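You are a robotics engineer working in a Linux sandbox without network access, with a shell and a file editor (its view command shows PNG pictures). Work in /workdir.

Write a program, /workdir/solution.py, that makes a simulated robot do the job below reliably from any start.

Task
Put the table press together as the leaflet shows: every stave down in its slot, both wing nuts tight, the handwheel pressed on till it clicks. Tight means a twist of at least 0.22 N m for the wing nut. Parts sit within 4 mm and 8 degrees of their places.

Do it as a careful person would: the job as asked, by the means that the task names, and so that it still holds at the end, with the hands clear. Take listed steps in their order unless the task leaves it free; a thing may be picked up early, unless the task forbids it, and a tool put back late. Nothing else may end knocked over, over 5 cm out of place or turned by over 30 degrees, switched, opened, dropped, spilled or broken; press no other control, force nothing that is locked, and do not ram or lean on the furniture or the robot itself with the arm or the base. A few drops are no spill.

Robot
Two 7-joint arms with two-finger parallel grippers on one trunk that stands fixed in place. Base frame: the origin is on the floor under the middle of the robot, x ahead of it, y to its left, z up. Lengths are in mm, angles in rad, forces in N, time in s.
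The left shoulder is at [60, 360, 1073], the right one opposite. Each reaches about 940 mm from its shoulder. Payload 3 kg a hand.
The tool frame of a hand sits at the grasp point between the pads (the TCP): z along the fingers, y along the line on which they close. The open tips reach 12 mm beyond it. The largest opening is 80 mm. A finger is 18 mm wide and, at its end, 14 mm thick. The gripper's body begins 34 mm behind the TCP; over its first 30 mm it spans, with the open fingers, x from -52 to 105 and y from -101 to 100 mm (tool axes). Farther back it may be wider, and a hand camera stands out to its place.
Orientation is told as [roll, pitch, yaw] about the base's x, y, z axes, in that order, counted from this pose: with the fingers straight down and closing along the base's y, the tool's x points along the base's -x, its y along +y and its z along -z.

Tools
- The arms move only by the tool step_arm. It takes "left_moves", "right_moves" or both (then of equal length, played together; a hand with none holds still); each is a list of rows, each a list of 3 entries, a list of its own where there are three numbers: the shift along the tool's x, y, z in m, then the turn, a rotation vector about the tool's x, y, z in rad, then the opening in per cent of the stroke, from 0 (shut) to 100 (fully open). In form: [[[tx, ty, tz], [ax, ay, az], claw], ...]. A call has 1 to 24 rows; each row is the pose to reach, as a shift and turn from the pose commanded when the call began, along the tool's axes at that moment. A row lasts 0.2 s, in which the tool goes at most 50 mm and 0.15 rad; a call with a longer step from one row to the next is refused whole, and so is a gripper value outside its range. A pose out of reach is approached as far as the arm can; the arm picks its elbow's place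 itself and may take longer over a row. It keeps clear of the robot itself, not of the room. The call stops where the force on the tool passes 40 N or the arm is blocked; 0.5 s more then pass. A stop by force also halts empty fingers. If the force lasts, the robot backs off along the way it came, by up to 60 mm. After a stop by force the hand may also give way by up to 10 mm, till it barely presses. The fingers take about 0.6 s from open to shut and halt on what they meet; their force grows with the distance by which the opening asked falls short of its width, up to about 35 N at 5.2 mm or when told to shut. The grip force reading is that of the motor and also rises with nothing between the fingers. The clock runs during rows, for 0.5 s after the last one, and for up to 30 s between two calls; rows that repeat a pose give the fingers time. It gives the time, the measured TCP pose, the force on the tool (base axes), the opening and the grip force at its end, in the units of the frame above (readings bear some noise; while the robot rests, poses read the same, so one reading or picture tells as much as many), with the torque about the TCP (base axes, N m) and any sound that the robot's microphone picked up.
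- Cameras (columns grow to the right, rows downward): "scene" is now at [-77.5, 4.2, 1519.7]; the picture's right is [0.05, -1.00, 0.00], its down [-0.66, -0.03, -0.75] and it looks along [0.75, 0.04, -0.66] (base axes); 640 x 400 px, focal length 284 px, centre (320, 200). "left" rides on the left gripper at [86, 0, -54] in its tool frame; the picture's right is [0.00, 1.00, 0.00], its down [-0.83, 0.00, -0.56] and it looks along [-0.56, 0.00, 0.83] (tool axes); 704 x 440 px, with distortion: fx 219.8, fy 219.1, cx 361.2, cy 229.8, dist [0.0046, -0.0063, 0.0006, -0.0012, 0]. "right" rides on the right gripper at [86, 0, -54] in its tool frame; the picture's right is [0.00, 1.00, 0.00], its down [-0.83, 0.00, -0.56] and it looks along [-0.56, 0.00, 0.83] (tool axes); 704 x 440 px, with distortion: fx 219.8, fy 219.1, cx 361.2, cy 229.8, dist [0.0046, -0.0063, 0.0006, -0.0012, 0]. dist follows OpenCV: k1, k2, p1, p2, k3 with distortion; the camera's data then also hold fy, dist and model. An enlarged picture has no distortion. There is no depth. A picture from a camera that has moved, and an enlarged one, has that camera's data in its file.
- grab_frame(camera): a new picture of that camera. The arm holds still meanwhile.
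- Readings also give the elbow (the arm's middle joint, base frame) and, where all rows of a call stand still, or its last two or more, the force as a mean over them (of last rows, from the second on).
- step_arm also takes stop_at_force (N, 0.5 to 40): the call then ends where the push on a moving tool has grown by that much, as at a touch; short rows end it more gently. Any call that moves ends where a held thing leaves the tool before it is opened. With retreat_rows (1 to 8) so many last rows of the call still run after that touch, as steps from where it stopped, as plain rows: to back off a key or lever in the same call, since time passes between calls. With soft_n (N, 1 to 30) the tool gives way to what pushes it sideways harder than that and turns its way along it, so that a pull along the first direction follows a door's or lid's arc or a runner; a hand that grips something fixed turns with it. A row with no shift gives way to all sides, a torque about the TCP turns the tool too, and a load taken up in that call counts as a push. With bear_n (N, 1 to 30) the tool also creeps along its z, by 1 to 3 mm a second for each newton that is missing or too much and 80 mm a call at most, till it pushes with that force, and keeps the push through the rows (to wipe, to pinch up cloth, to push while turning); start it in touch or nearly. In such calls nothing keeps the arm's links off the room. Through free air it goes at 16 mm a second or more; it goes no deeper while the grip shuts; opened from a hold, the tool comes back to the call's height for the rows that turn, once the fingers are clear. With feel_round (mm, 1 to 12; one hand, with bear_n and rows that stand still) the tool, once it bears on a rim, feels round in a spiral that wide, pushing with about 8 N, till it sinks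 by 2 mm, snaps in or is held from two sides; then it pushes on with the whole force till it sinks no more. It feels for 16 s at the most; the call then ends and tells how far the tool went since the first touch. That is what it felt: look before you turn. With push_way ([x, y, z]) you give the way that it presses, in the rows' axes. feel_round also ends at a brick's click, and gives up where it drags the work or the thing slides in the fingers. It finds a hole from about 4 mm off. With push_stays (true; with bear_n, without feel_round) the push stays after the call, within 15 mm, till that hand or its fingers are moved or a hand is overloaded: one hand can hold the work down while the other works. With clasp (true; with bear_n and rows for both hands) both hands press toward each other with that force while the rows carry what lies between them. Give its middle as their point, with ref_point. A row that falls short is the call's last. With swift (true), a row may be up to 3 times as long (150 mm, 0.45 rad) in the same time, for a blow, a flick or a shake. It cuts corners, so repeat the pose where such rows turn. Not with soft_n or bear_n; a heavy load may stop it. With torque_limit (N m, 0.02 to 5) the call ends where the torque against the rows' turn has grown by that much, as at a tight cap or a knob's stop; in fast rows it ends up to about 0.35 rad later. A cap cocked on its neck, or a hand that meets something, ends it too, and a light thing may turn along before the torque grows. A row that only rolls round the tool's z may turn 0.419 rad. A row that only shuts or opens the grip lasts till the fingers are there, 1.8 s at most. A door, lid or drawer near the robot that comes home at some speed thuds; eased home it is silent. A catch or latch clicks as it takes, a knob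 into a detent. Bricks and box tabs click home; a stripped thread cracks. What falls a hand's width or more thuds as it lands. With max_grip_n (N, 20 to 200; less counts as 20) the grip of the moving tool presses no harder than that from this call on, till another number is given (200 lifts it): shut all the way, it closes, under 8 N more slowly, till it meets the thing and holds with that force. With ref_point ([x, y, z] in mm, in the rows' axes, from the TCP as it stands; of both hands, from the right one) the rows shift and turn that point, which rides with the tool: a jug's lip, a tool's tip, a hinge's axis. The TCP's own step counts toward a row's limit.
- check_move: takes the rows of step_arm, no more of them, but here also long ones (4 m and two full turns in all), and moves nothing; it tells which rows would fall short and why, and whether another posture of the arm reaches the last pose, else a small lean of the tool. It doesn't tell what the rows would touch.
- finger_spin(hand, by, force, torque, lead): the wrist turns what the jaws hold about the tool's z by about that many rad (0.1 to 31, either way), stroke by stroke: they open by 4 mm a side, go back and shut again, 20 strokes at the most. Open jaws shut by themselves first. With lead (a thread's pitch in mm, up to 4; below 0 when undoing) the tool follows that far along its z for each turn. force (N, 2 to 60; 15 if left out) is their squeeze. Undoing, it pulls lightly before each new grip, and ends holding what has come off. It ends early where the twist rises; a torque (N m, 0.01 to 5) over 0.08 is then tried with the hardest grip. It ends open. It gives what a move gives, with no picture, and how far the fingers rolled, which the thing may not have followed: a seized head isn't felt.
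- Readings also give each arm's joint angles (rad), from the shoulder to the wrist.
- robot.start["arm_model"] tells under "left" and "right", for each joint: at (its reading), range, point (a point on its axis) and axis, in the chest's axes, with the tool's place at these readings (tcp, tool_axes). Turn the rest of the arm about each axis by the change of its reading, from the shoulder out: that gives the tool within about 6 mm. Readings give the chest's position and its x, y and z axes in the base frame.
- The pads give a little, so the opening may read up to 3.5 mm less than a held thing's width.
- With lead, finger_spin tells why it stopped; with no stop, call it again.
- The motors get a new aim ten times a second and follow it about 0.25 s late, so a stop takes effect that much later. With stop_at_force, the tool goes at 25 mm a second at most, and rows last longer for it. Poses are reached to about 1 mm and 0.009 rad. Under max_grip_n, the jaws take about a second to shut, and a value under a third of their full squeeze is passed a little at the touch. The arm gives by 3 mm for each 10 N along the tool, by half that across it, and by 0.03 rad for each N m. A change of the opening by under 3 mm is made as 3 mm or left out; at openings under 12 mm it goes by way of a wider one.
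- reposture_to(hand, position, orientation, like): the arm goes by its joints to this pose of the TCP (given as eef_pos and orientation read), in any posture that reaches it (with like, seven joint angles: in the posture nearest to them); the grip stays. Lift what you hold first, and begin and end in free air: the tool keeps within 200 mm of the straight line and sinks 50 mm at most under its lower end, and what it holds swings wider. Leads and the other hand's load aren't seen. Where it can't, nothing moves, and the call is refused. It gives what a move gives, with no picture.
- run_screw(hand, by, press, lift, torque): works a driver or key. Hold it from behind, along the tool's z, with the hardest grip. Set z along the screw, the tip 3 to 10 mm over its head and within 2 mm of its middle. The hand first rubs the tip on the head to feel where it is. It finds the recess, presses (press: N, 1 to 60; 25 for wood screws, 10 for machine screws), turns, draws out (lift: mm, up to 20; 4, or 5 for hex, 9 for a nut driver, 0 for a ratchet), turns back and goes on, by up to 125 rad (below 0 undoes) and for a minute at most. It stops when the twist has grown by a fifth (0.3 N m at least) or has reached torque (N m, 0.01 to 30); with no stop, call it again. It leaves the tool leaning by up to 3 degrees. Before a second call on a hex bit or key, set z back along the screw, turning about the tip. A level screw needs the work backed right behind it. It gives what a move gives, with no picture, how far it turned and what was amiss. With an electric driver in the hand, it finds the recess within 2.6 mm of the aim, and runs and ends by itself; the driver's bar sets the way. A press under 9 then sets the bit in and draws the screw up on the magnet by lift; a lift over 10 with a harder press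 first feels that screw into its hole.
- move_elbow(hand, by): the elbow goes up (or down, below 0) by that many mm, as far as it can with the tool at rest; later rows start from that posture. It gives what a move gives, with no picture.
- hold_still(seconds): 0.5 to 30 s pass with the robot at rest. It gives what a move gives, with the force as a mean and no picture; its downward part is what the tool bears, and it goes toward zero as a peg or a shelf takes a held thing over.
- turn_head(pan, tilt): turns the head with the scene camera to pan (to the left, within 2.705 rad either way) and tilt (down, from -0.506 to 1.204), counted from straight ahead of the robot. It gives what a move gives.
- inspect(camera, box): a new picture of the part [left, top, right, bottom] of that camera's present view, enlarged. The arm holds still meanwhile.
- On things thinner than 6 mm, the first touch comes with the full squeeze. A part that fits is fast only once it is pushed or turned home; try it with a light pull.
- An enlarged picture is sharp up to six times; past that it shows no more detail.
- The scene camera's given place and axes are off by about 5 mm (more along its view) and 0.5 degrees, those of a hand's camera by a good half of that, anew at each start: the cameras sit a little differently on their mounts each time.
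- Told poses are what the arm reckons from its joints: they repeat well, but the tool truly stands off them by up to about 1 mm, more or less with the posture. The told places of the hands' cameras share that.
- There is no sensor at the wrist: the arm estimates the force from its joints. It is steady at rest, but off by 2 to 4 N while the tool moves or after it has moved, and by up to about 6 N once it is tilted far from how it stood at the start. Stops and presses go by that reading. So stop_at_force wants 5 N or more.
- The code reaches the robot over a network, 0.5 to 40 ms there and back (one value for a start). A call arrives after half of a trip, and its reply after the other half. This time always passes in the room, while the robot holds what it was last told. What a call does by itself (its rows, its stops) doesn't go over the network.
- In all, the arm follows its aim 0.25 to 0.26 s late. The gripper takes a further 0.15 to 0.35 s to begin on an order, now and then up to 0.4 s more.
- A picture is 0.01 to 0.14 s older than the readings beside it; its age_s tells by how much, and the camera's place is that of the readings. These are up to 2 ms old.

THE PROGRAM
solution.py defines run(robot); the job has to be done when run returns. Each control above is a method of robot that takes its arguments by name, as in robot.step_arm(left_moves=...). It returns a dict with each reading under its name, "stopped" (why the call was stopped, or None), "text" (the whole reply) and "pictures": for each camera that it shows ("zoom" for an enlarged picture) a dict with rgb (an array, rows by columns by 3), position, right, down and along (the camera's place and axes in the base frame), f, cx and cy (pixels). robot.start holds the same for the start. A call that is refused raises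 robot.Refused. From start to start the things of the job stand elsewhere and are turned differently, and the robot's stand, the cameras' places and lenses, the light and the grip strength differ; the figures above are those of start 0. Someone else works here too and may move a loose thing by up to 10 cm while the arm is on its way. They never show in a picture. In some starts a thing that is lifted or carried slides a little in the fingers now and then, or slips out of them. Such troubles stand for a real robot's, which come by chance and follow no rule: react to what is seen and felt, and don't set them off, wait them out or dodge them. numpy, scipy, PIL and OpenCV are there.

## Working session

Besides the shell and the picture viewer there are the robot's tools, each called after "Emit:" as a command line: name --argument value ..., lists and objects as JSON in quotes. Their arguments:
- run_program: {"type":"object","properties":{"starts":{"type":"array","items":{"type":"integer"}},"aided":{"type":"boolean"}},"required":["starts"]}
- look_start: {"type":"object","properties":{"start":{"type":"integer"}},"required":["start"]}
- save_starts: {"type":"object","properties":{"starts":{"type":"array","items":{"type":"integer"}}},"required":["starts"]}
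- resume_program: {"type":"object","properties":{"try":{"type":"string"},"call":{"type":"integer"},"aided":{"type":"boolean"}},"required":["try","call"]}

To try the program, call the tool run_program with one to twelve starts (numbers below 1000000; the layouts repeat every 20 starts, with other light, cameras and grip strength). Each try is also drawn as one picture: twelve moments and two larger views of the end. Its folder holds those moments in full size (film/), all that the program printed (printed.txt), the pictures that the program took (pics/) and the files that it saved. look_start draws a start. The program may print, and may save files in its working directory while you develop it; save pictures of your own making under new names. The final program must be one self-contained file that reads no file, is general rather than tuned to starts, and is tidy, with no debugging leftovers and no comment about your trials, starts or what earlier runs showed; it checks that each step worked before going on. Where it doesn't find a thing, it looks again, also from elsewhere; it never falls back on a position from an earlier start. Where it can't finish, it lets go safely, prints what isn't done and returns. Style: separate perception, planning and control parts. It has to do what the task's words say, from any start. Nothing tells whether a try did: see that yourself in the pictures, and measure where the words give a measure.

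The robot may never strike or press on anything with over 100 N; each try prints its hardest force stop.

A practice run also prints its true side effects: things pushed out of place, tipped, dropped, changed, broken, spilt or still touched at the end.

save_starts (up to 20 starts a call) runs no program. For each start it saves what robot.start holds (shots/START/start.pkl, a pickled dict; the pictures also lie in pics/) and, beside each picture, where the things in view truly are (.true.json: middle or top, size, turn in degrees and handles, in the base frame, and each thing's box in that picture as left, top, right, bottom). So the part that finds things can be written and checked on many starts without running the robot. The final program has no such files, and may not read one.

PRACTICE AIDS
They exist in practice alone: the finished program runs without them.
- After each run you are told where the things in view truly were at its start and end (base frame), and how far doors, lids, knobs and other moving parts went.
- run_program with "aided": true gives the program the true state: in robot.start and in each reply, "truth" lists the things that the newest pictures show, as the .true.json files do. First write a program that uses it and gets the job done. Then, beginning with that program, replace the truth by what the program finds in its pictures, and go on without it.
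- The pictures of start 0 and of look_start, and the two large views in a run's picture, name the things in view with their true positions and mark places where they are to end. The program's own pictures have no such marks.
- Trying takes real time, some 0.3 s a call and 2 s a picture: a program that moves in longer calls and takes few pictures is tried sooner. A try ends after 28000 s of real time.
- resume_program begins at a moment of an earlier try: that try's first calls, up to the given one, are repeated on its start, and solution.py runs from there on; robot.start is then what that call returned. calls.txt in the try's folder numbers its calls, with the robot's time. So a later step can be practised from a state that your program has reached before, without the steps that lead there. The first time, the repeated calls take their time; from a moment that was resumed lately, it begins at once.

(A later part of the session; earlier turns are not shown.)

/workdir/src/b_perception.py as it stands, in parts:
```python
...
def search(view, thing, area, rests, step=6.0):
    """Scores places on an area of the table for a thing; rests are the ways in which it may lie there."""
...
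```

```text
[765]   held handwheel d[-0.1  0.1  0. ]r[ 0.2 -0.1 -0.8] s=0.75 n=86 
[765]   see base d[-0.3  0.1 -0. ]r[-0. -0.  0.] s=0.62 n=12
[768]   sink True [0.7 0.7 3.2]
[769]   sink False [1.3 0.9 1.6]
[770]   sink False [1.6 1.1 1.5]
[771]   sink False [1.9 1.3 1.5]
[771] SETBACK the handwheel doesn't click
[771] end clock=1074.9 real=1478
................................................................................................................................................................................................................................................................................................................................................................................................................................................................................................................................................................................................................................................................................................................................................................................................................................................................................................................................................................................................................................................................................................................................................................................................................................................................................................................................................................................................................................................................................................................................................................................................................................................................

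start 4: the program ran to its end; ended at 337 s after 221 calls; force stops 0; side effects: none; picture: runs/027_start4/film.png
truly, at the start (base frame, mm): strainer plate middle [896.0, 489.0, 754.0], turned 119.0 degrees; hoop middle [891.0, 282.0, 755.0], turned -15.0 degrees; press head middle [925.0, -336.0, 797.0], turned -84.0 degrees; stave middle [604.0, 478.0, 798.0], turned -86.0 degrees; stave middle [607.0, 432.0, 798.0], turned -86.0 degrees; stave middle [610.0, 386.0, 798.0], turned -86.0 degrees; stave middle [613.0, 340.0, 798.0], turned -86.0 degrees; stave middle [650.0, 481.0, 798.0], turned -86.0 degrees; stave middle [653.0, 435.0, 798.0], turned -86.0 degrees; stave middle [656.0, 389.0, 798.0], turned -86.0 degrees; stave middle [659.0, 343.0, 798.0], turned -86.0 degrees; stave middle [696.0, 484.0, 798.0], turned -86.0 degrees; stave middle [699.0, 438.0, 798.0], turned -86.0 degrees; stave middle [702.0, 392.0, 798.0], turned -86.0 degrees; stave middle [705.0, 346.0, 798.0], turned -86.0 degrees; washer middle [717.0, -289.0, 762.0], turned -70.0 degrees
truly, at the end (base frame, mm): strainer plate middle [790.0, 100.0, 797.0], turned 59.0 degrees; hoop middle [891.0, 282.0, 755.0], turned -15.0 degrees; press head middle [925.0, -336.0, 797.0], turned -84.0 degrees; stave middle [604.0, 478.0, 798.0], turned -86.0 degrees; stave middle [607.0, 432.0, 798.0], turned -86.0 degrees; stave middle [610.0, 386.0, 798.0], turned -86.0 degrees; stave middle [844.0, 68.0, 825.0], turned 150.0 degrees; stave middle [650.0, 481.0, 798.0], turned -86.0 degrees; stave middle [653.0, 435.0, 798.0], turned -86.0 degrees; stave middle [822.0, 46.0, 825.0], turned -60.0 degrees; stave middle [844.0, 131.0, 825.0], turned -150.0 degrees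; stave middle [696.0, 484.0, 798.0], turned -86.0 degrees; stave middle [699.0, 438.0, 798.0], turned -86.0 degrees; stave middle [821.0, 154.0, 825.0], turned -120.0 degrees; stave middle [853.0, 100.0, 825.0], turned 180.0 degrees; washer middle [717.0, -289.0, 762.0], turned -70.0 degrees
   see hoop d[ 0.6 -1.  -0.1]r[-0.   0.1  0. ] s=0.71 n=105
[218]   see handwheel d[ 1.2 -1.   0.1]r[ 0.  0. -0.] s=0.83 n=137
[218]   see press head d[1.3 0.5 0.1]r[0.  0.  0.1] s=0.84 n=166
[218] === 6 the stave at -90 degrees clock=295.0 real=700
[218] plan left stave at [609.8 386.9] h85 tilt 60 lean 0 cost 33 38s
[218] SETBACK the left hand finds no free way
[221]   see rack d[ 1.4 -0.2 -0.1]r[-0.   0.1  0. ] s=0.66 n=449
[221]   see board d[ 1.6 -0.3  0.1]r[0.1 0.  0.2] s=0.67 n=422
[221]   see hoop d[ 0.6 -1.  -0.1]r[-0.   0.1 -0. ] s=0.72 n=105
[221]   see handwheel d[ 1.2 -1.   0.1]r[ 0.   0.  -0.1] s=0.83 n=137
[221]   see press head d[1.3 0.5 0.1]r[0.  0.  0.1] s=0.84 n=166
[221] === 6 the stave at -90 degrees clock=295.0 real=756
[221] plan left stave at [609.8 386.9] h85 tilt 60 lean 0 cost 33 56s
[221] SETBACK the left hand finds no free way
[221] end clock=295.0 real=814
.......................................................................................................................................................................................................................................................................................................................................................................................................................................................................................................................................................................................................................................................................................................................................................................................................................................................................................................................................................................................................................................................................................................................................................................................................................................................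.........................................................................................................................................................................................................................................................................................................................................................................................................

start 5: the program ran to its end; ended at 660 s after 473 calls; force stops 0; side effects: torchietto hoop is still touched; picture: runs/027_start5/film.png
truly, at the start (base frame, mm): strainer plate middle [846.0, 456.0, 754.0], turned 51.0 degrees; hoop middle [923.0, 247.0, 755.0], turned -99.0 degrees; press head middle [930.0, -233.0, 797.0], turned -68.0 degrees; stave middle [692.0, 259.0, 798.0], turned -106.0 degrees; stave middle [679.0, 214.0, 798.0], turned -106.0 degrees; stave middle [667.0, 170.0, 798.0], turned -106.0 degrees; stave middle [654.0, 126.0, 798.0], turned -106.0 degrees; stave middle [736.0, 246.0, 798.0], turned -106.0 degrees; stave middle [724.0, 202.0, 798.0], turned -106.0 degrees; stave middle [711.0, 158.0, 798.0], turned -106.0 degrees; stave middle [699.0, 113.0, 798.0], turned -106.0 degrees; stave middle [780.0, 234.0, 798.0], turned -106.0 degrees; stave middle [768.0, 189.0, 798.0], turned -106.0 degrees; stave middle [755.0, 145.0, 798.0], turned -106.0 degrees; stave middle [743.0, 101.0, 798.0], turned -106.0 degrees; washer middle [717.0, -226.0, 762.0], turned -127.0 degrees
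truly, at the end (base frame, mm): strainer plate middle [840.0, 1.0, 797.0], turned 53.0 degrees; hoop middle [870.0, 327.0, 791.0], turned -115.0 degrees; press head middle [930.0, -233.0, 797.0], turned -68.0 degrees; stave middle [778.0, 0.0, 825.0], turned -180.0 degrees; stave middle [786.0, -32.0, 825.0], turned -150.0 degrees; stave middle [840.0, 63.0, 825.0], turned -90.0 degrees; stave middle [840.0, -62.0, 825.0], turned -90.0 degrees; stave middle [808.0, -54.0, 825.0], turned -120.0 degrees; stave middle [809.0, 54.0, 825.0], turned -60.0 degrees; stave middle [871.0, -54.0, 825.0], turned -60.0 degrees; stave middle [894.0, -31.0, 825.0], turned -30.0 degrees; stave middle [786.0, 31.0, 825.0], turned -30.0 degrees; stave middle [871.0, 54.0, 825.0], turned -120.0 degrees; stave middle [894.0, 31.0, 825.0], turned -150.0 degrees; stave middle [902.0, 0.0, 825.0], turned 0.0 degrees; washer middle [717.0, -226.0, 762.0], turned -127.0 degrees
oop d[ 0.3 -0.3 -0.1]r[ 0. -0. -0.] s=0.93 n=132
[453]   shut w= 5.6 F [1.5 0.7 0.6]
[458]   held hoop d[ 0.7 -0.1  0.7]r[-0.3  1.2  0.1] s=0.34 n=88 TRUE-est [-1.  -3.  -8.9] {'yaw': -115.0, 'tilt': 4, 'foot_top_z': [908.0, 955.0]}
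[458] SETBACK the hoop isn't seen in the fingers
[463]   held hoop d[ 0.1  0.2 -0.6]r[ 0.2  0.5 -0. ] s=0.31 n=88 TRUE-est [-0.7 -2.4 -8.2] {'yaw': -115.0, 'tilt': 5, 'foot_top_z': [766.0, 815.0]}
[463] SETBACK the hoop isn't seen in the fingers
[468]   held hoop d[ 1.   0.1 -0.2]r[0.  0.7 0.1] s=0.33 n=89 TRUE-est [-1.  -3.9 -9.9] {'yaw': -115.0, 'tilt': 6, 'foot_top_z': [764.0, 815.0]}
[468] SETBACK the hoop isn't seen in the fingers
[473]   held hoop d[ 1.1  0.1 -0.8]r[0.2 0.7 0. ] s=0.29 n=89 TRUE-est [-1.  -3.7 -9.1] {'yaw': -115.0, 'tilt': 6, 'foot_top_z': [765.0, 817.0]}
[473] SETBACK the hoop isn't seen in the fingers
[473] end clock=659.7 real=1063
................................................................................................................................................................................................................................................................................................................................................................................................................................................................................................................................................................................................................................................................................................................................................................................................................................................................................................................................................................................................................................................................................................................................................................................................................................................................................................................................................................................................................................................................................................................................................................................................................................................................

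start 6: the program ran to its end; ended at 1111 s after 812 calls; force stops 0; side effects: torchietto wheel is still touched; picture: runs/027_start6/film.png
truly, at the start (base frame, mm): strainer plate middle [919.0, 292.0, 754.0], turned -11.0 degrees; hoop middle [874.0, 55.0, 755.0], turned 180.0 degrees; press head middle [883.0, -358.0, 797.0], turned 94.0 degrees; stave middle [604.0, 111.0, 798.0], turned -71.0 degrees; stave middle [619.0, 68.0, 798.0], turned -71.0 degrees; stave middle [634.0, 24.0, 798.0], turned -71.0 degrees; stave middle [648.0, -20.0, 798.0], turned -71.0 degrees; stave middle [648.0, 126.0, 798.0], turned -71.0 degrees; stave middle [663.0, 82.0, 798.0], turned -71.0 degrees; stave middle [677.0, 39.0, 798.0], turned -71.0 degrees; stave middle [692.0, -5.0, 798.0], turned -71.0 degrees; stave middle [692.0, 141.0, 798.0], turned -71.0 degrees; stave middle [706.0, 97.0, 798.0], turned -71.0 degrees; stave middle [721.0, 53.0, 798.0], turned -71.0 degrees; stave middle [736.0, 10.0, 798.0], turned -71.0 degrees; washer middle [677.0, -417.0, 762.0], turned -103.0 degrees
truly, at the end (base frame, mm): strainer plate middle [790.0, -100.0, 797.0], turned -41.0 degrees; hoop middle [792.0, -101.0, 877.0], turned 167.0 degrees; press head middle [790.0, -100.0, 955.0], turned 90.0 degrees; stave middle [736.0, -131.0, 825.0], turned -150.0 degrees; stave middle [790.0, -38.0, 825.0], turned -90.0 degrees; stave middle [790.0, -163.0, 825.0], turned -90.0 degrees; stave middle [844.0, -131.0, 825.0], turned -30.0 degrees; stave middle [736.0, -69.0, 825.0], turned -30.0 degrees; stave middle [759.0, -154.0, 825.0], turned -120.0 degrees; stave middle [821.0, -155.0, 825.0], turned -60.0 degrees; stave middle [844.0, -68.0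, 825.0], turned 30.0 degrees; stave middle [728.0, -100.0, 825.0], turned 0.0 degrees; stave middle [759.0, -46.0, 825.0], turned -60.0 degrees; stave middle [821.0, -46.0, 825.0], turned -121.0 degrees; stave middle [853.0, -100.0, 825.0], turned 0.0 degrees; washer middle [789.0, 2.0, 942.0], turned -60.0 degrees
s=0.75 n=86 
[784]   sink True [-119.5 -190.1 -257.7]
[792]   see rack d[-4.1  4.2 -0.7]r[-0.  -0.1  0.1] s=0.61 n=93
[792]   see board d[-1.1 -3.3 -0. ]r[-0.   0.  -0.1] s=0.66 n=96
[792]   see handwheel d[-4.2  0.8 -0.3]r[-0.1 -0.   0. ] s=0.64 n=135
[792] === 19 the handwheel clock=1084.9 real=1437
[792] plan right handwheel at [ 671.2 -290.4] h26 tilt 5 lean 0 cost 7 0s
[795]   see handwheel d[-0.8 -0.5  0.1]r[ -0.   -0.  -32.5] s=0.93 n=139
[799]   shut w= 25.2 F [-2.   0.4  0.1]
[804]   held handwheel d[ 0.6 -0.6  1.4]r[-0.4 -0.2 -0.5] s=0.78 n=86 
[806]   held handwheel d[-0.4  0.3 -0.2]r[ 0.3  0.  -1. ] s=0.84 n=86 
[806]   see base d[ 0.3 -0.2  0. ]r[ 0.  0. -0.] s=0.75 n=75
[809]   sink True [0.7 0.9 1.7]
[810]   sink False [0.9 1.1 1.4]
[811]   sink False [1.  1.3 1.3]
[812]   sink False [1.  1.3 1.3]
[812] SETBACK the handwheel doesn't click
[812] end clock=1111.3 real=1470
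................................................................................................................................................................................................................................................................................................................................................................................................................................................................................................................................................................................................................................................................................................................................................................................................................................................................................................................................................................................................................................................................................................................................................................................................................................................................................................................................................................................................................................................................................................................................................................................................................................................................

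start 7: the program ran to its end; ended at 449 s after 310 calls; force stops 0; side effects: none; picture: runs/027_start7/film.png
truly, at the start (base frame, mm): strainer plate middle [798.0, 549.0, 754.0], turned -1.0 degrees; hoop middle [835.0, 299.0, 755.0], turned 96.0 degrees; press head middle [848.0, -152.0, 797.0], turned -87.0 degrees; stave middle [591.0, 340.0, 798.0], turned -90.0 degrees; stave middle [591.0, 294.0, 798.0], turned -90.0 degrees; stave middle [591.0, 248.0, 798.0], turned -90.0 degrees; stave middle [591.0, 202.0, 798.0], turned -90.0 degrees; stave middle [637.0, 340.0, 798.0], turned -90.0 degrees; stave middle [637.0, 294.0, 798.0], turned -90.0 degrees; stave middle [637.0, 248.0, 798.0], turned -90.0 degrees; stave middle [637.0, 202.0, 798.0], turned -90.0 degrees; stave middle [683.0, 340.0, 798.0], turned -90.0 degrees; stave middle [683.0, 294.0, 798.0], turned -90.0 degrees; stave middle [683.0, 248.0, 798.0], turned -90.0 degrees; stave middle [683.0, 202.0, 798.0], turned -90.0 degrees; washer middle [640.0, -208.0, 762.0], turned -82.0 degrees
truly, at the end (base frame, mm): strainer plate middle [789.0, 50.0, 797.0], turned -46.0 degrees; hoop middle [835.0, 299.0, 755.0], turned 96.0 degrees; press head middle [848.0, -152.0, 797.0], turned -87.0 degrees; stave middle [590.0, 341.0, 798.0], turned -90.0 degrees; stave middle [790.0, 112.0, 825.0], turned -90.0 degrees; stave middle [790.0, -12.0, 825.0], turned -90.0 degrees; stave middle [821.0, -4.0, 825.0], turned -60.0 degrees; stave middle [636.0, 341.0, 798.0], turned -90.0 degrees; stave middle [636.0, 294.0, 798.0], turned -90.0 degrees; stave middle [822.0, 104.0, 825.0], turned -120.0 degrees; stave middle [844.0, 81.0, 825.0], turned -150.0 degrees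; stave middle [682.0, 341.0, 798.0], turned -90.0 degrees; stave middle [724.0, 114.0, 744.0], turned 55.0 degrees; stave middle [844.0, 19.0, 825.0], turned 150.0 degrees; stave middle [853.0, 50.0, 825.0], turned 179.0 degrees; washer middle [640.0, -208.0, 762.0], turned -82.0 degrees

[307]   see hoop d[-0.2  2.   0.4]r[ 0.  -0.1  0. ] s=0.79 n=130
[307]   see handwheel d[-0.6 -0.  -0. ]r[-0.  -0.  -0.1] s=0.91 n=136
[307]   see press head d[ 0.3 -1.3  0.3]r[-0. -0. -0.] s=0.75 n=143
[307] === 8 the stave at 120 degrees clock=435.5 real=875
[307] plan None 1s
[307] SETBACK no arm can bring the stave to its place
[310]   see rack d[-2.8  2.1 -0. ]r[-0.1 -0.1 -0.3] s=0.60 n=282
[310]   see stave d[-0.2  0.   0. ]r[-0.  -0.   0.1] s=0.77 n=63
[310]   see board d[-1.  -2.3  0.4]r[-0.  -0.1  0.1] s=0.71 n=426
[310]   see hoop d[-0.2  2.   0.4]r[ 0.  -0.1 -0. ] s=0.79 n=130
[310]   see handwheel d[-0.6 -0.  -0. ]r[-0.  -0.  -0.1] s=0.91 n=136
[310]   see press head d[ 0.3 -1.3  0.3]r[-0.  -0.  -0.1] s=0.74 n=143
[310] === 8 the stave at 120 degrees clock=435.5 real=884
[310] plan None 1s
[310] SETBACK no arm can bring the stave to its place
[310] end clock=435.5 real=885
...........................................................................................................................................................................................................................................................................................................................................................................................................................................................................................................................................................................................................................................................................................................................................................................................................................................................................................................................................................................................................................................................................................................................................................................................................................................................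.....................................................................................................................................................................................................................................................................................................................................................................................................

start 8: the program ran to its end; ended at 1269 s after 911 calls; force stops 0; side effects: torchietto wheel is still touched; picture: runs/027_start8/film.png
truly, at the start (base frame, mm): strainer plate middle [792.0, 395.0, 754.0], turned 151.0 degrees; hoop middle [884.0, 194.0, 755.0], turned 82.0 degrees; press head middle [955.0, -411.0, 797.0], turned 123.0 degrees; stave middle [613.0, 274.0, 798.0], turned -95.0 degrees; stave middle [609.0, 228.0, 798.0], turned -95.0 degrees; stave middle [605.0, 182.0, 798.0], turned -95.0 degrees; stave middle [601.0, 136.0, 798.0], turned -95.0 degrees; stave middle [659.0, 270.0, 798.0], turned -95.0 degrees; stave middle [655.0, 224.0, 798.0], turned -95.0 degrees; stave middle [651.0, 178.0, 798.0], turned -95.0 degrees; stave middle [647.0, 132.0, 798.0], turned -95.0 degrees; stave middle [704.0, 266.0, 798.0], turned -95.0 degrees; stave middle [701.0, 220.0, 798.0], turned -95.0 degrees; stave middle [697.0, 175.0, 798.0], turned -95.0 degrees; stave middle [693.0, 129.0, 798.0], turned -95.0 degrees; washer middle [694.0, -382.0, 762.0], turned -106.0 degrees
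truly, at the end (base frame, mm): strainer plate middle [790.0, -49.0, 797.0], turned -121.0 degrees; hoop middle [790.0, -50.0, 877.0], turned 66.0 degrees; press head middle [790.0, -49.0, 955.0], turned 90.0 degrees; stave middle [728.0, -50.0, 825.0], turned -180.0 degrees; stave middle [790.0, 12.0, 825.0], turned -90.0 degrees; stave middle [790.0, -112.0, 825.0], turned -90.0 degrees; stave middle [821.0, 4.0, 825.0], turned -121.0 degrees; stave middle [736.0, -81.0, 825.0], turned -150.0 degrees; stave middle [759.0, -104.0, 825.0], turned -120.0 degrees; stave middle [821.0, -104.0, 825.0], turned -60.0 degrees; stave middle [844.0, -19.0, 825.0], turned -150.0 degrees; stave middle [736.0, -19.0, 825.0], turned -30.0 degrees; stave middle [759.0, 4.0, 825.0], turned 120.0 degrees; stave middle [844.0, -81.0, 825.0], turned -30.0 degrees; stave middle [852.0, -50.0, 825.0], turned 1.0 degrees; washer middle [789.0, 52.0, 942.0], turned -89.0 degrees
k d[-1.   3.8  0. ]r[-0.  -0.  -0.9] s=0.61 n=93
[891]   see board d[0.8 0.4 0.1]r[-0.   0.   0.1] s=0.36 n=96
[891]   find board [ 712.6 -429.3  740.3]r[  0.   -0.1 -16.9] s=0.51 n=96
[891]   see handwheel d[-3.5  3.4 -0.6]r[-0.1 -0.  -0.2] s=0.71 n=135
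[891] === 19 the handwheel clock=1239.5 real=1644
[891] plan right handwheel at [ 670.6 -160.4] h26 tilt 10 lean 0 cost 9 0s
[894]   see handwheel d[-0.7 -0.5  0.3]r[-0.  -0.   0.4] s=0.93 n=139
[898]   shut w= 25.2 F [-1.  -0.7  2.1]
[903]   held handwheel d[ 1.2 -0.5  1. ]r[-0.  -0.1 -2.2] s=0.76 n=86 
[905]   held handwheel d[-0.1 -0.1  0.1]r[ 0.1 -0.1 -0.5] s=0.81 n=86 
[905]   see base d[-0.2 -0.3 -0. ]r[ 0. -0. -0.] s=0.37 n=73
[908]   sink True [0.2 0.5 4.3]
[909]   sink False [1.1 0.7 2.1]
[910]   sink False [1.3 0.7 2. ]
[911]   sink False [1.5 0.8 1.9]
[911] SETBACK the handwheel doesn't click
[911] end clock=1268.6 real=1668
................................................................................................................................................................................................................................................................................................................................................................................................................................................................................................................................................................................................................................................................................................................................................................................................................................................................................................................................................................................................................................................................................................................................................................................................................................................................................................................................................................................................................................................................................................................................................................................................................................................................

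start 9: the program ran to its end; ended at 1004 s after 866 calls; force stops 0; side effects: none; picture: runs/027_start9/film.png
truly, at the start (base frame, mm): strainer plate middle [712.0, 477.0, 754.0], turned -178.0 degrees; hoop middle [919.0, 365.0, 755.0], turned 172.0 degrees; press head middle [905.0, -369.0, 797.0], turned 108.0 degrees; stave middle [611.0, 292.0, 798.0], turned -69.0 degrees; stave middle [627.0, 249.0, 798.0], turned -69.0 degrees; stave middle [644.0, 206.0, 798.0], turned -69.0 degrees; stave middle [660.0, 163.0, 798.0], turned -69.0 degrees; stave middle [654.0, 309.0, 798.0], turned -69.0 degrees; stave middle [670.0, 266.0, 798.0], turned -69.0 degrees; stave middle [687.0, 223.0, 798.0], turned -69.0 degrees; stave middle [703.0, 180.0, 798.0], turned -69.0 degrees; stave middle [697.0, 325.0, 798.0], turned -69.0 degrees; stave middle [713.0, 282.0, 798.0], turned -69.0 degrees; stave middle [730.0, 239.0, 798.0], turned -69.0 degrees; stave middle [746.0, 196.0, 798.0], turned -69.0 degrees; washer middle [664.0, -268.0, 762.0], turned -119.0 degrees
truly, at the end (base frame, mm): strainer plate middle [790.0, 50.0, 797.0], turned 152.0 degrees; hoop middle [789.0, 51.0, 876.0], turned -157.0 degrees; press head middle [790.0, 50.0, 955.0], turned 90.0 degrees; stave middle [728.0, 50.0, 825.0], turned -180.0 degrees; stave middle [790.0, -13.0, 825.0], turned -90.0 degrees; stave middle [821.0, -4.0, 825.0], turned -60.0 degrees; stave middle [844.0, 19.0, 825.0], turned -30.0 degrees; stave middle [736.0, 19.0, 825.0], turned -150.0 degrees; stave middle [736.0, 81.0, 825.0], turned -30.0 degrees; stave middle [821.0, 104.0, 825.0], turned -120.0 degrees; stave middle [844.0, 81.0, 825.0], turned -149.0 degrees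; stave middle [758.0, -4.0, 825.0], turned -120.0 degrees; stave middle [758.0, 104.0, 825.0], turned -60.0 degrees; stave middle [790.0, 112.0, 825.0], turned -90.0 degrees; stave middle [852.0, 50.0, 825.0], turned 179.0 degrees; washer middle [790.0, 152.0, 942.0], turned -179.0 degrees
 w=23.0
[817]   twist_about 0.19 w=23.0
[818]   twist_about 0.04 w=23.0
[819]   twist_about 0.18 w=23.0
[820]   twist_about 0.19 w=23.0
[821]   twist_about 0.22 w=23.0
[822]   twist_about 0.01 w=23.0
[823]   twist_about 0.07 w=23.0
[824]   twist_about 0.10 w=23.0
[825]   twist_about 0.06 w=23.0
[826]   twist_about 0.06 w=23.0
[827]   twist_about 0.09 w=23.0
[828]   twist_about 0.06 w=23.0
[829]   twist_about 0.18 w=23.0
[830]   twist_about 0.12 w=23.0
[831]   twist_about 0.08 w=23.0
[834] falls short right [ 776.5  -70.6 1003.7]r[-174.6    8.3  -58.3] [ 776.2  -81.8 1067.7]r[-174.6    8.3  -58.3] [2.86, -1.32, -1.63, 1.03, -1.2, 1.53, -1.36] right hand would fall short: row 1, 2 (row 1: joint 1 at its end (1 is at the shoulder); short by 15.0 mm and 0.0 rad; another posture of the arm reaches the last pose)
[866] SETBACK the right hand finds no free way
[866] end clock=1003.0 real=1384
.........................................................................................................................................................................................................................................................................................................................................................................................................................................................................................................................................................................................................................................................................................................................................................................................................................................................................................................................................................................................................................................................................................................................................................................................................................................................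.......................................................................................................................................................................................................................................................................................................................................................................................................

start 10: the program ran to its end; ended at 536 s after 343 calls; force stops 0; side effects: none; picture: runs/027_start10/film.png
truly, at the start (base frame, mm): strainer plate middle [672.0, 542.0, 754.0], turned 178.0 degrees; hoop middle [832.0, 285.0, 755.0], turned 67.0 degrees; press head middle [878.0, -238.0, 797.0], turned -107.0 degrees; stave middle [595.0, 385.0, 798.0], turned -89.0 degrees; stave middle [596.0, 339.0, 798.0], turned -89.0 degrees; stave middle [597.0, 293.0, 798.0], turned -89.0 degrees; stave middle [597.0, 247.0, 798.0], turned -89.0 degrees; stave middle [641.0, 386.0, 798.0], turned -89.0 degrees; stave middle [642.0, 340.0, 798.0], turned -89.0 degrees; stave middle [643.0, 294.0, 798.0], turned -89.0 degrees; stave middle [643.0, 248.0, 798.0], turned -89.0 degrees; stave middle [687.0, 387.0, 798.0], turned -89.0 degrees; stave middle [688.0, 341.0, 798.0], turned -89.0 degrees; stave middle [689.0, 295.0, 798.0], turned -89.0 degrees; stave middle [689.0, 249.0, 798.0], turned -89.0 degrees; washer middle [659.0, -215.0, 762.0], turned -106.0 degrees
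truly, at the end (base frame, mm): strainer plate middle [790.0, 50.0, 797.0], turned 133.0 degrees; hoop middle [832.0, 285.0, 755.0], turned 67.0 degrees; press head middle [878.0, -238.0, 797.0], turned -107.0 degrees; stave middle [595.0, 385.0, 798.0], turned -89.0 degrees; stave middle [596.0, 339.0, 798.0], turned -89.0 degrees; stave middle [790.0, -12.0, 825.0], turned -90.0 degrees; stave middle [821.0, 104.0, 825.0], turned -120.0 degrees; stave middle [641.0, 386.0, 798.0], turned -89.0 degrees; stave middle [642.0, 340.0, 798.0], turned -89.0 degrees; stave middle [821.0, -4.0, 825.0], turned -60.0 degrees; stave middle [844.0, 81.0, 825.0], turned -149.0 degrees; stave middle [687.0, 387.0, 798.0], turned -89.0 degrees; stave middle [688.0, 341.0, 798.0], turned -89.0 degrees; stave middle [844.0, 19.0, 825.0], turned 150.0 degrees; stave middle [853.0, 50.0, 825.0], turned 180.0 degrees; washer middle [659.0, -215.0, 762.0], turned -106.0 degrees
e press head d[ 3.1 -2.9 -0.8]r[0.  0.  0.1] s=0.55 n=157
[325] === 7 the stave at 90 degrees clock=503.8 real=911
[325] plan left stave at [596.2 331.8] h85 tilt 60 lean 0 cost 33 12s
[325] SETBACK the left hand finds no free way
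[332]   see rack d[ 0.2  0.1 -0.1]r[ 0. -0.  0.] s=0.46 n=390
[332]   see board d[ 0.5  3.7 -0.3]r[-0.1  0.1  0.1] s=0.60 n=446
[332]   see hoop d[-0.  -3.9 -0.2]r[ 0.1  0.  -0. ] s=0.37 n=130
[332]   find hoop [830.3 280.5 740.4]r[0.  0.1 0. ] s=0.36 n=130
[343]   find hoop [831.7 285.4 739.3]r[ 0.   0.1 -0. ] s=0.76 n=136
[343]   see handwheel d[ 2.1 -1.5  0.2]r[-0.   0.   0.3] s=0.54 n=138
[343]   see press head d[ 3.4 -3.  -0.8]r[0.  0.  0.1] s=0.54 n=157
[343] === 7 the stave at 90 degrees clock=536.4 real=953
[343] plan left stave at [596.2 331.8] h85 tilt 60 lean 0 cost 33 16s
[343] SETBACK the left hand finds no free way
[343] end clock=536.4 real=970
................................................................................................................................................................................................................................................................................................................................................................................................................................................................................................................................................................................................................................................................................................................................................................................................................................................................................................................................................................................................................................................................................................................................................................................................................................................................................................................................................................................................................................................................................................................................................................................................................................................................

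start 11: the program ran to its end; ended at 1112 s after 811 calls; force stops 0; side effects: none; picture: runs/027_start11/film.png
truly, at the start (base frame, mm): strainer plate middle [714.0, 440.0, 754.0], turned -125.0 degrees; hoop middle [894.0, 178.0, 755.0], turned -89.0 degrees; press head middle [876.0, -325.0, 797.0], turned 75.0 degrees; stave middle [611.0, 224.0, 798.0], turned -61.0 degrees; stave middle [633.0, 184.0, 798.0], turned -61.0 degrees; stave middle [655.0, 143.0, 798.0], turned -61.0 degrees; stave middle [678.0, 103.0, 798.0], turned -61.0 degrees; stave middle [651.0, 246.0, 798.0], turned -61.0 degrees; stave middle [673.0, 206.0, 798.0], turned -61.0 degrees; stave middle [696.0, 166.0, 798.0], turned -61.0 degrees; stave middle [718.0, 126.0, 798.0], turned -61.0 degrees; stave middle [691.0, 269.0, 798.0], turned -61.0 degrees; stave middle [713.0, 228.0, 798.0], turned -61.0 degrees; stave middle [736.0, 188.0, 798.0], turned -61.0 degrees; stave middle [758.0, 148.0, 798.0], turned -61.0 degrees; washer middle [629.0, -420.0, 762.0], turned -83.0 degrees
truly, at the end (base frame, mm): strainer plate middle [789.0, -50.0, 797.0], turned -155.0 degrees; hoop middle [790.0, -51.0, 876.0], turned -119.0 degrees; press head middle [789.0, -50.0, 955.0], turned 90.0 degrees; stave middle [790.0, -112.0, 825.0], turned -90.0 degrees; stave middle [822.0, -104.0, 825.0], turned -60.0 degrees; stave middle [821.0, 4.0, 825.0], turned -121.0 degrees; stave middle [844.0, -19.0, 825.0], turned -150.0 degrees; stave middle [759.0, -105.0, 825.0], turned -120.0 degrees; stave middle [790.0, 12.0, 825.0], turned -90.0 degrees; stave middle [844.0, -81.0, 825.0], turned -30.0 degrees; stave middle [853.0, -50.0, 825.0], turned 0.0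 degrees; stave middle [736.0, -81.0, 825.0], turned -150.0 degrees; stave middle [736.0, -18.0, 825.0], turned -30.0 degrees; stave middle [759.0, 4.0, 825.0], turned -60.0 degrees; stave middle [727.0, -50.0, 825.0], turned 0.0 degrees; washer middle [789.0, 52.0, 942.0], turned -15.0 degrees
1 n=111
[747]   shut w= 17.0 F [-1.8  1.   2.9]
[752]   held wing nut d[-0.5 -0.4  1.4]r[-0.2 -0.3  0.1] s=0.92 n=86 
[754]   held wing nut d[-0.3  0.  -0.2]r[-0.1 -0.   0.1] s=0.91 n=86 
[754]   see base d[ 0.4 -0.4  0.1]r[0. 0. 0.] s=0.57 n=55
[757]   sink True [ 0.2 -0.6  2.2]
[763]   see wing nut d[ 2.1 -1.2  3.1]r[ 0.5 -0.1  2.5] s=0.80 n=104
[763]   see wing nut d[-0.7 -0.9 -1.1]r[ 0.4 -0.4  2. ] s=0.89 n=105
[771]   see wing nut d[0.3 0.6 5.2]r[ 0.8  0.6 92. ] s=0.93 n=95
[779]   see wing nut d[ 1.1 -0.5  3.8]r[ 0.9  0.4 -5.3] s=0.88 n=98
[787]   see wing nut d[ 0.7 -0.1  4.1]r[ 0.7 -0.5 11.2] s=0.91 n=97
[795]   see wing nut d[ 0.3 -0.2  4. ]r[  0.3  -0.6 -13.5] s=0.92 n=98
[803]   see wing nut d[ 0.3 -0.6  4. ]r[0.2 0.4 0.2] s=0.94 n=98
[811]   see wing nut d[-0.3  0.1  3.3]r[0.2 0.3 4.2] s=0.93 n=98
[811] SETBACK the wing nut doesn't get tight
[811] end clock=1112.4 real=1469
.....................................................................................................................................................................................................................................................................................................................................................................................................................................................................................................................................................................................................................................................................................................................................................................................................................................................................................................................................................................................................................................................................................................................................................................................................................................................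...........................................................................................................................................................................................................................................................................................................................................................................................................

start 12: the program ran to its end; ended at 878 s after 644 calls; force stops 0; side effects: none; picture: runs/027_start12/film.png
truly, at the start (base frame, mm): strainer plate middle [789.0, 472.0, 754.0], turned 13.0 degrees; hoop middle [853.0, 217.0, 755.0], turned -104.0 degrees; press head middle [969.0, -344.0, 797.0], turned 157.0 degrees; stave middle [608.0, 297.0, 798.0], turned -88.0 degrees; stave middle [609.0, 251.0, 798.0], turned -88.0 degrees; stave middle [611.0, 205.0, 798.0], turned -88.0 degrees; stave middle [613.0, 159.0, 798.0], turned -88.0 degrees; stave middle [654.0, 298.0, 798.0], turned -88.0 degrees; stave middle [655.0, 252.0, 798.0], turned -88.0 degrees; stave middle [657.0, 206.0, 798.0], turned -88.0 degrees; stave middle [659.0, 160.0, 798.0], turned -88.0 degrees; stave middle [700.0, 300.0, 798.0], turned -88.0 degrees; stave middle [701.0, 254.0, 798.0], turned -88.0 degrees; stave middle [703.0, 208.0, 798.0], turned -88.0 degrees; stave middle [705.0, 162.0, 798.0], turned -88.0 degrees; washer middle [672.0, -349.0, 762.0], turned -121.0 degrees
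truly, at the end (base frame, mm): strainer plate middle [789.0, 0.0, 797.0], turned -18.0 degrees; hoop middle [791.0, 0.0, 877.0], turned -119.0 degrees; press head middle [789.0, 1.0, 955.0], turned 90.0 degrees; stave middle [728.0, 0.0, 825.0], turned 180.0 degrees; stave middle [790.0, 63.0, 825.0], turned -90.0 degrees; stave middle [790.0, -62.0, 825.0], turned -90.0 degrees; stave middle [821.0, 54.0, 825.0], turned -121.0 degrees; stave middle [736.0, -31.0, 825.0], turned -150.0 degrees; stave middle [759.0, -54.0, 825.0], turned -120.0 degrees; stave middle [821.0, -54.0, 825.0], turned -60.0 degrees; stave middle [844.0, 31.0, 825.0], turned -150.0 degrees; stave middle [736.0, 32.0, 825.0], turned -30.0 degrees; stave middle [759.0, 54.0, 825.0], turned 120.0 degrees; stave middle [844.0, -31.0, 825.0], turned 150.0 degrees; stave middle [853.0, 0.0, 825.0], turned -180.0 degrees; washer middle [790.0, 101.0, 942.0], turned -45.0 degrees
eal=1301
[638] plan None 1s
[638] SETBACK no arm can bring the wing nut to its place
[641]   see rack d[-3.3  1.7 -0.4]r[-0.  -0.1  0. ] s=0.78 n=93
[641]   see board d[-1.3 -2.7 -0.2]r[0.  0.1 0. ] s=0.72 n=203
[641]   see wing nut d[ 0.2 -0.1 -0. ]r[-0.  -0.   0.1] s=0.56 n=74
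[641]   see handwheel d[-0.6 -0.1 -0. ]r[-0. -0. -0.] s=0.86 n=135
[641] === 17 the left wing nut clock=870.7 real=1306
[641] plan None 0s
[641] SETBACK no arm can bring the wing nut to its place
[644]   see rack d[-3.3  1.7 -0.4]r[-0.  -0.1  0. ] s=0.79 n=93
[644]   see board d[-1.3 -2.7 -0.2]r[0.  0.1 0. ] s=0.71 n=203
[644]   see wing nut d[ 0.   0.1 -0. ]r[-0.  -0.   0.1] s=0.57 n=74
[644]   see handwheel d[-0.6 -0.1 -0. ]r[-0. -0. -0.] s=0.86 n=135
[644] === 17 the left wing nut clock=870.7 real=1311
[644] plan None 0s
[644] SETBACK no arm can bring the wing nut to its place
[644] end clock=870.7 real=1311
................................................................................................................................................................................................................................................................................................................................................................................................................................................................................................................................................................................................................................................................................................................................................................................................................................................................................................................................................................................................................................................................................................................................................................................................................................................................................................................................................................................................................................................................................................................................................................................................................................................................
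```

```bash
cd /workdir; for s in 1 2 3 4 5 6 7 8 9 10 11 12; do echo "--- $s"; grep -E "SETBACK|STOP|falls short|Error" runs/027_start$s/printed.txt | cut -c1-190 | uniq -f1 | head -5; done; echo; grep -h "held stave" runs/027_start*/printed.txt | python3 -c "
import sys,re
for l in sys.stdin:
    d=[float(x) for x in re.search(r'd\[(.*?)\]',l).group(1).split()]; t=re.search(r'TRUE-est \[(.*?)\]',l); t=[float(x) for x in t.group(1).split()] if t else [0]
    if abs(d[2])>3 or max(map(abs,t))>3.5: print(l[:125].rstrip())"; for s in 1 2 3 4 5 6 7 8 9 10 11 12; do echo -n "$s: $(grep -c 'sink True' runs/027_start$s/printed.txt)/$(grep -c 'sink' runs/027_start$s/printed.txt)  "; done
```

```text
--- 1
[635] SETBACK the handwheel doesn't click
--- 2
[217] SETBACK the left hand finds no free way
--- 3
[251] falls short left [718.9 258.6 947.3]r[179.9  -4.8  11.1] [759.5  53.5 979. ]r[179.9  -5.   30. ] [2.44, -0.76, -2.1, 1.75, -0.8, 1.02, -2.33] left hand would fall short: row 8, 9 (row 
[651] SETBACK the handwheel doesn't click
[744] SETBACK the fingers missed the handwheel
[771] SETBACK the handwheel doesn't click
--- 4
[205] SETBACK the left hand finds no free way
--- 5
[47] SETBACK the fingers missed the strainer plate
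[458] SETBACK the hoop isn't seen in the fingers
--- 6
[92] SETBACK the stave isn't seen in the fingers
[442] SETBACK the left hand finds no free way
[540] falls short right [ 678.1 -417.7  819. ]r[180.   10.  166.8] [790.1   1.8 998.5]r[-180.    10.  -149.9] [2.12, -0.9, -2.18, 1.97, -1.2, 0.74, 0.88] right hand would fall short: row 14,
[777] SETBACK the handwheel doesn't click
--- 7
[293] STOP stopped in row 15 (left hand): the held thing left the tool; the comma ['heard: thud'] F [-1.   1.6  0.3] p [739.9 148.9 971.8] w 0.0
[293] SETBACK the stave slipped out of the fingers
[301] SETBACK no arm can bring the stave to its place
--- 8
[752] SETBACK the handwheel doesn't click
--- 9
[610] SETBACK the wing nut doesn't get tight
[642] falls short right [ 775.9  -71.2 1009. ]r[-174.6    8.3  -58.2] [ 775.6  -82.4 1073. ]r[-174.6    8.3  -58.2] [2.86, -1.33, -1.61, 1.03, -1.22, 1.55, -1.36] right hand would fall short
[674] SETBACK the right hand finds no free way
[706] falls short right [ 777.6  -73.  1001. ]r[-175.     8.2  -58.3] [ 777.6  -83.8 1065.1]r[-175.     8.2  -58.3] [2.86, -1.33, -1.62, 1.02, -1.21, 1.54, -1.37] right hand would fall short
[738] SETBACK the right hand finds no free way
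--- 10
[275] SETBACK the left hand finds no free way
--- 11
[77] SETBACK the stave isn't seen in the fingers
[450] SETBACK the fingers missed the press head
[629] STOP stopped in row 3 (left hand): the held thing left the tool; the comman [] F [ 1.9 -0.8  0. ] p [790.6  55.5 961. ] w 32.9
[725] SETBACK the wing nut doesn't go in
[811] SETBACK the wing nut doesn't get tight
--- 12
[627] STOP stopped in row 1 (right hand): the held thing left the tool; the comma [] F [ 1.  -0.6 -0.1] p [788.1 102.6 995.2] w 0.0
[627] SETBACK the wing nut slipped out of the fingers
[635] SETBACK no arm can bring the wing nut to its place

[77]   held stave d[0.  0.  3.2]r[ 0.  0. -0.] s=0.40 n=51 TRUE-est [ 0.9 -1.3 -1.7] {'yaw': 0.0, 'tilt': 12, 'foot_top_z': [
[195]   held stave d[ 0.1 -0.3  3.1]r[ 0.2  0.  -0. ] s=0.84 n=24 TRUE-est [-1.8 -1.  -3.1] {'yaw': -90.0, 'tilt': 0, 'foot_t
[197]   held stave d[-0.  -0.2 -4.6]r[ 0.1 -0.  -0. ] s=0.94 n=23 TRUE-est [-2.1 -1.2  1.4] {'yaw': -90.0, 'tilt': 0, 'foot_t
[103]   held stave d[-0.   0.8  5.9]r[ 0.4  0.  -0. ] s=0.64 n=55 TRUE-est [ 1.7 -1.8 -4.7] {'yaw': 0.0, 'tilt': 24, 'foot_to
[106]   held stave d[-0.   0.5 -0.3]r[ 0.2 -0.  -0. ] s=0.75 n=55 TRUE-est [ 1.9 -1.9 -3.9] {'yaw': 0.0, 'tilt': 27, 'foot_to
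[108]   held stave d[-0.   0.4 -0.3]r[ 0.2 -0.   0. ] s=0.70 n=55 TRUE-est [ 1.2 -2.2 -3.8] {'yaw': 0.0, 'tilt': 27, 'foot_to
[133]   held stave d[-0.   0.1 -0.3]r[-0. -0. -0.] s=0.70 n=55 TRUE-est [ 1.2 -1.4 -4.2] {'yaw': 0.0, 'tilt': 26, 'foot_top_z
[135]   held stave d[0.  0.3 0.1]r[ 0.2  0.  -0. ] s=0.63 n=55 TRUE-est [ 1.5 -1.5 -3.6] {'yaw': 0.0, 'tilt': 27, 'foot_top_z
[160]   held stave d[-0.  -0.5 -3.2]r[-0.3  0.   0. ] s=0.76 n=55 TRUE-est [-0.8 -1.3 -1.1] {'yaw': 0.0, 'tilt': 26, 'foot_to
[293]   held stave d[ 0.   0.  -3.1]r[-0.  0. -0.] s=1.00 n=20 TRUE-est [-2.2 -0.9  4.1] {'yaw': -90.0, 'tilt': 0, 'foot_top_
[414]   held stave d[ 0.  -0.7  7.5]r[-0.1 -0.   0. ] s=0.80 n=52 TRUE-est [-1.1 -0.4 -7.6] {'yaw': 0.0, 'tilt': 0, 'foot_top
[417]   held stave d[-0.   0.2 -7.8]r[0.1 0.  0. ] s=0.93 n=51 TRUE-est [-1.  -0.7  0.5] {'yaw': 0.0, 'tilt': 0, 'foot_top_z'
[195]   held stave d[ 0.1  0.1 -3.2]r[-0.  0. -0.] s=1.00 n=20 TRUE-est [-1.9  0.7  2.7] {'yaw': -90.0, 'tilt': 0, 'foot_top_
[245]   held stave d[ 0.1 -0.1  7.5]r[-0.  0.  0.] s=0.83 n=22 TRUE-est [-2.8 -0.2 -7.4] {'yaw': -90.0, 'tilt': 0, 'foot_top_
[248]   held stave d[-0.   0.1 -3. ]r[-0. -0. -0.] s=0.63 n=23 TRUE-est [-3.1  0.6 -4.8] {'yaw': -90.0, 'tilt': 9, 'foot_top_
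[250]   held stave d[ 0.  -0.  -0.1]r[-0.  0.  0.] s=0.51 n=23 TRUE-est [-3.6  1.1 -4.7] {'yaw': -90.0, 'tilt': 9, 'foot_top_
[205]   held stave d[-0.1  0.2  3.1]r[-0.1 -0.  -0. ] s=0.91 n=22 TRUE-est [-1.   0.3 -0.4] {'yaw': -90.0, 'tilt': 0, 'foot_t
[226]   held stave d[0.1 0.1 3.1]r[-0.1  0.  -0. ] s=0.85 n=22 TRUE-est [-3.3  0.7 -3.2] {'yaw': -90.0, 'tilt': 0, 'foot_top_
1: 15/49  2: 2/9  3: 8/38  4: 2/9  5: 9/25  6: 7/33  7: 10/17  8: 29/61  9: 1/19  10: 2/9  11: 26/41  12: 29/45  
```

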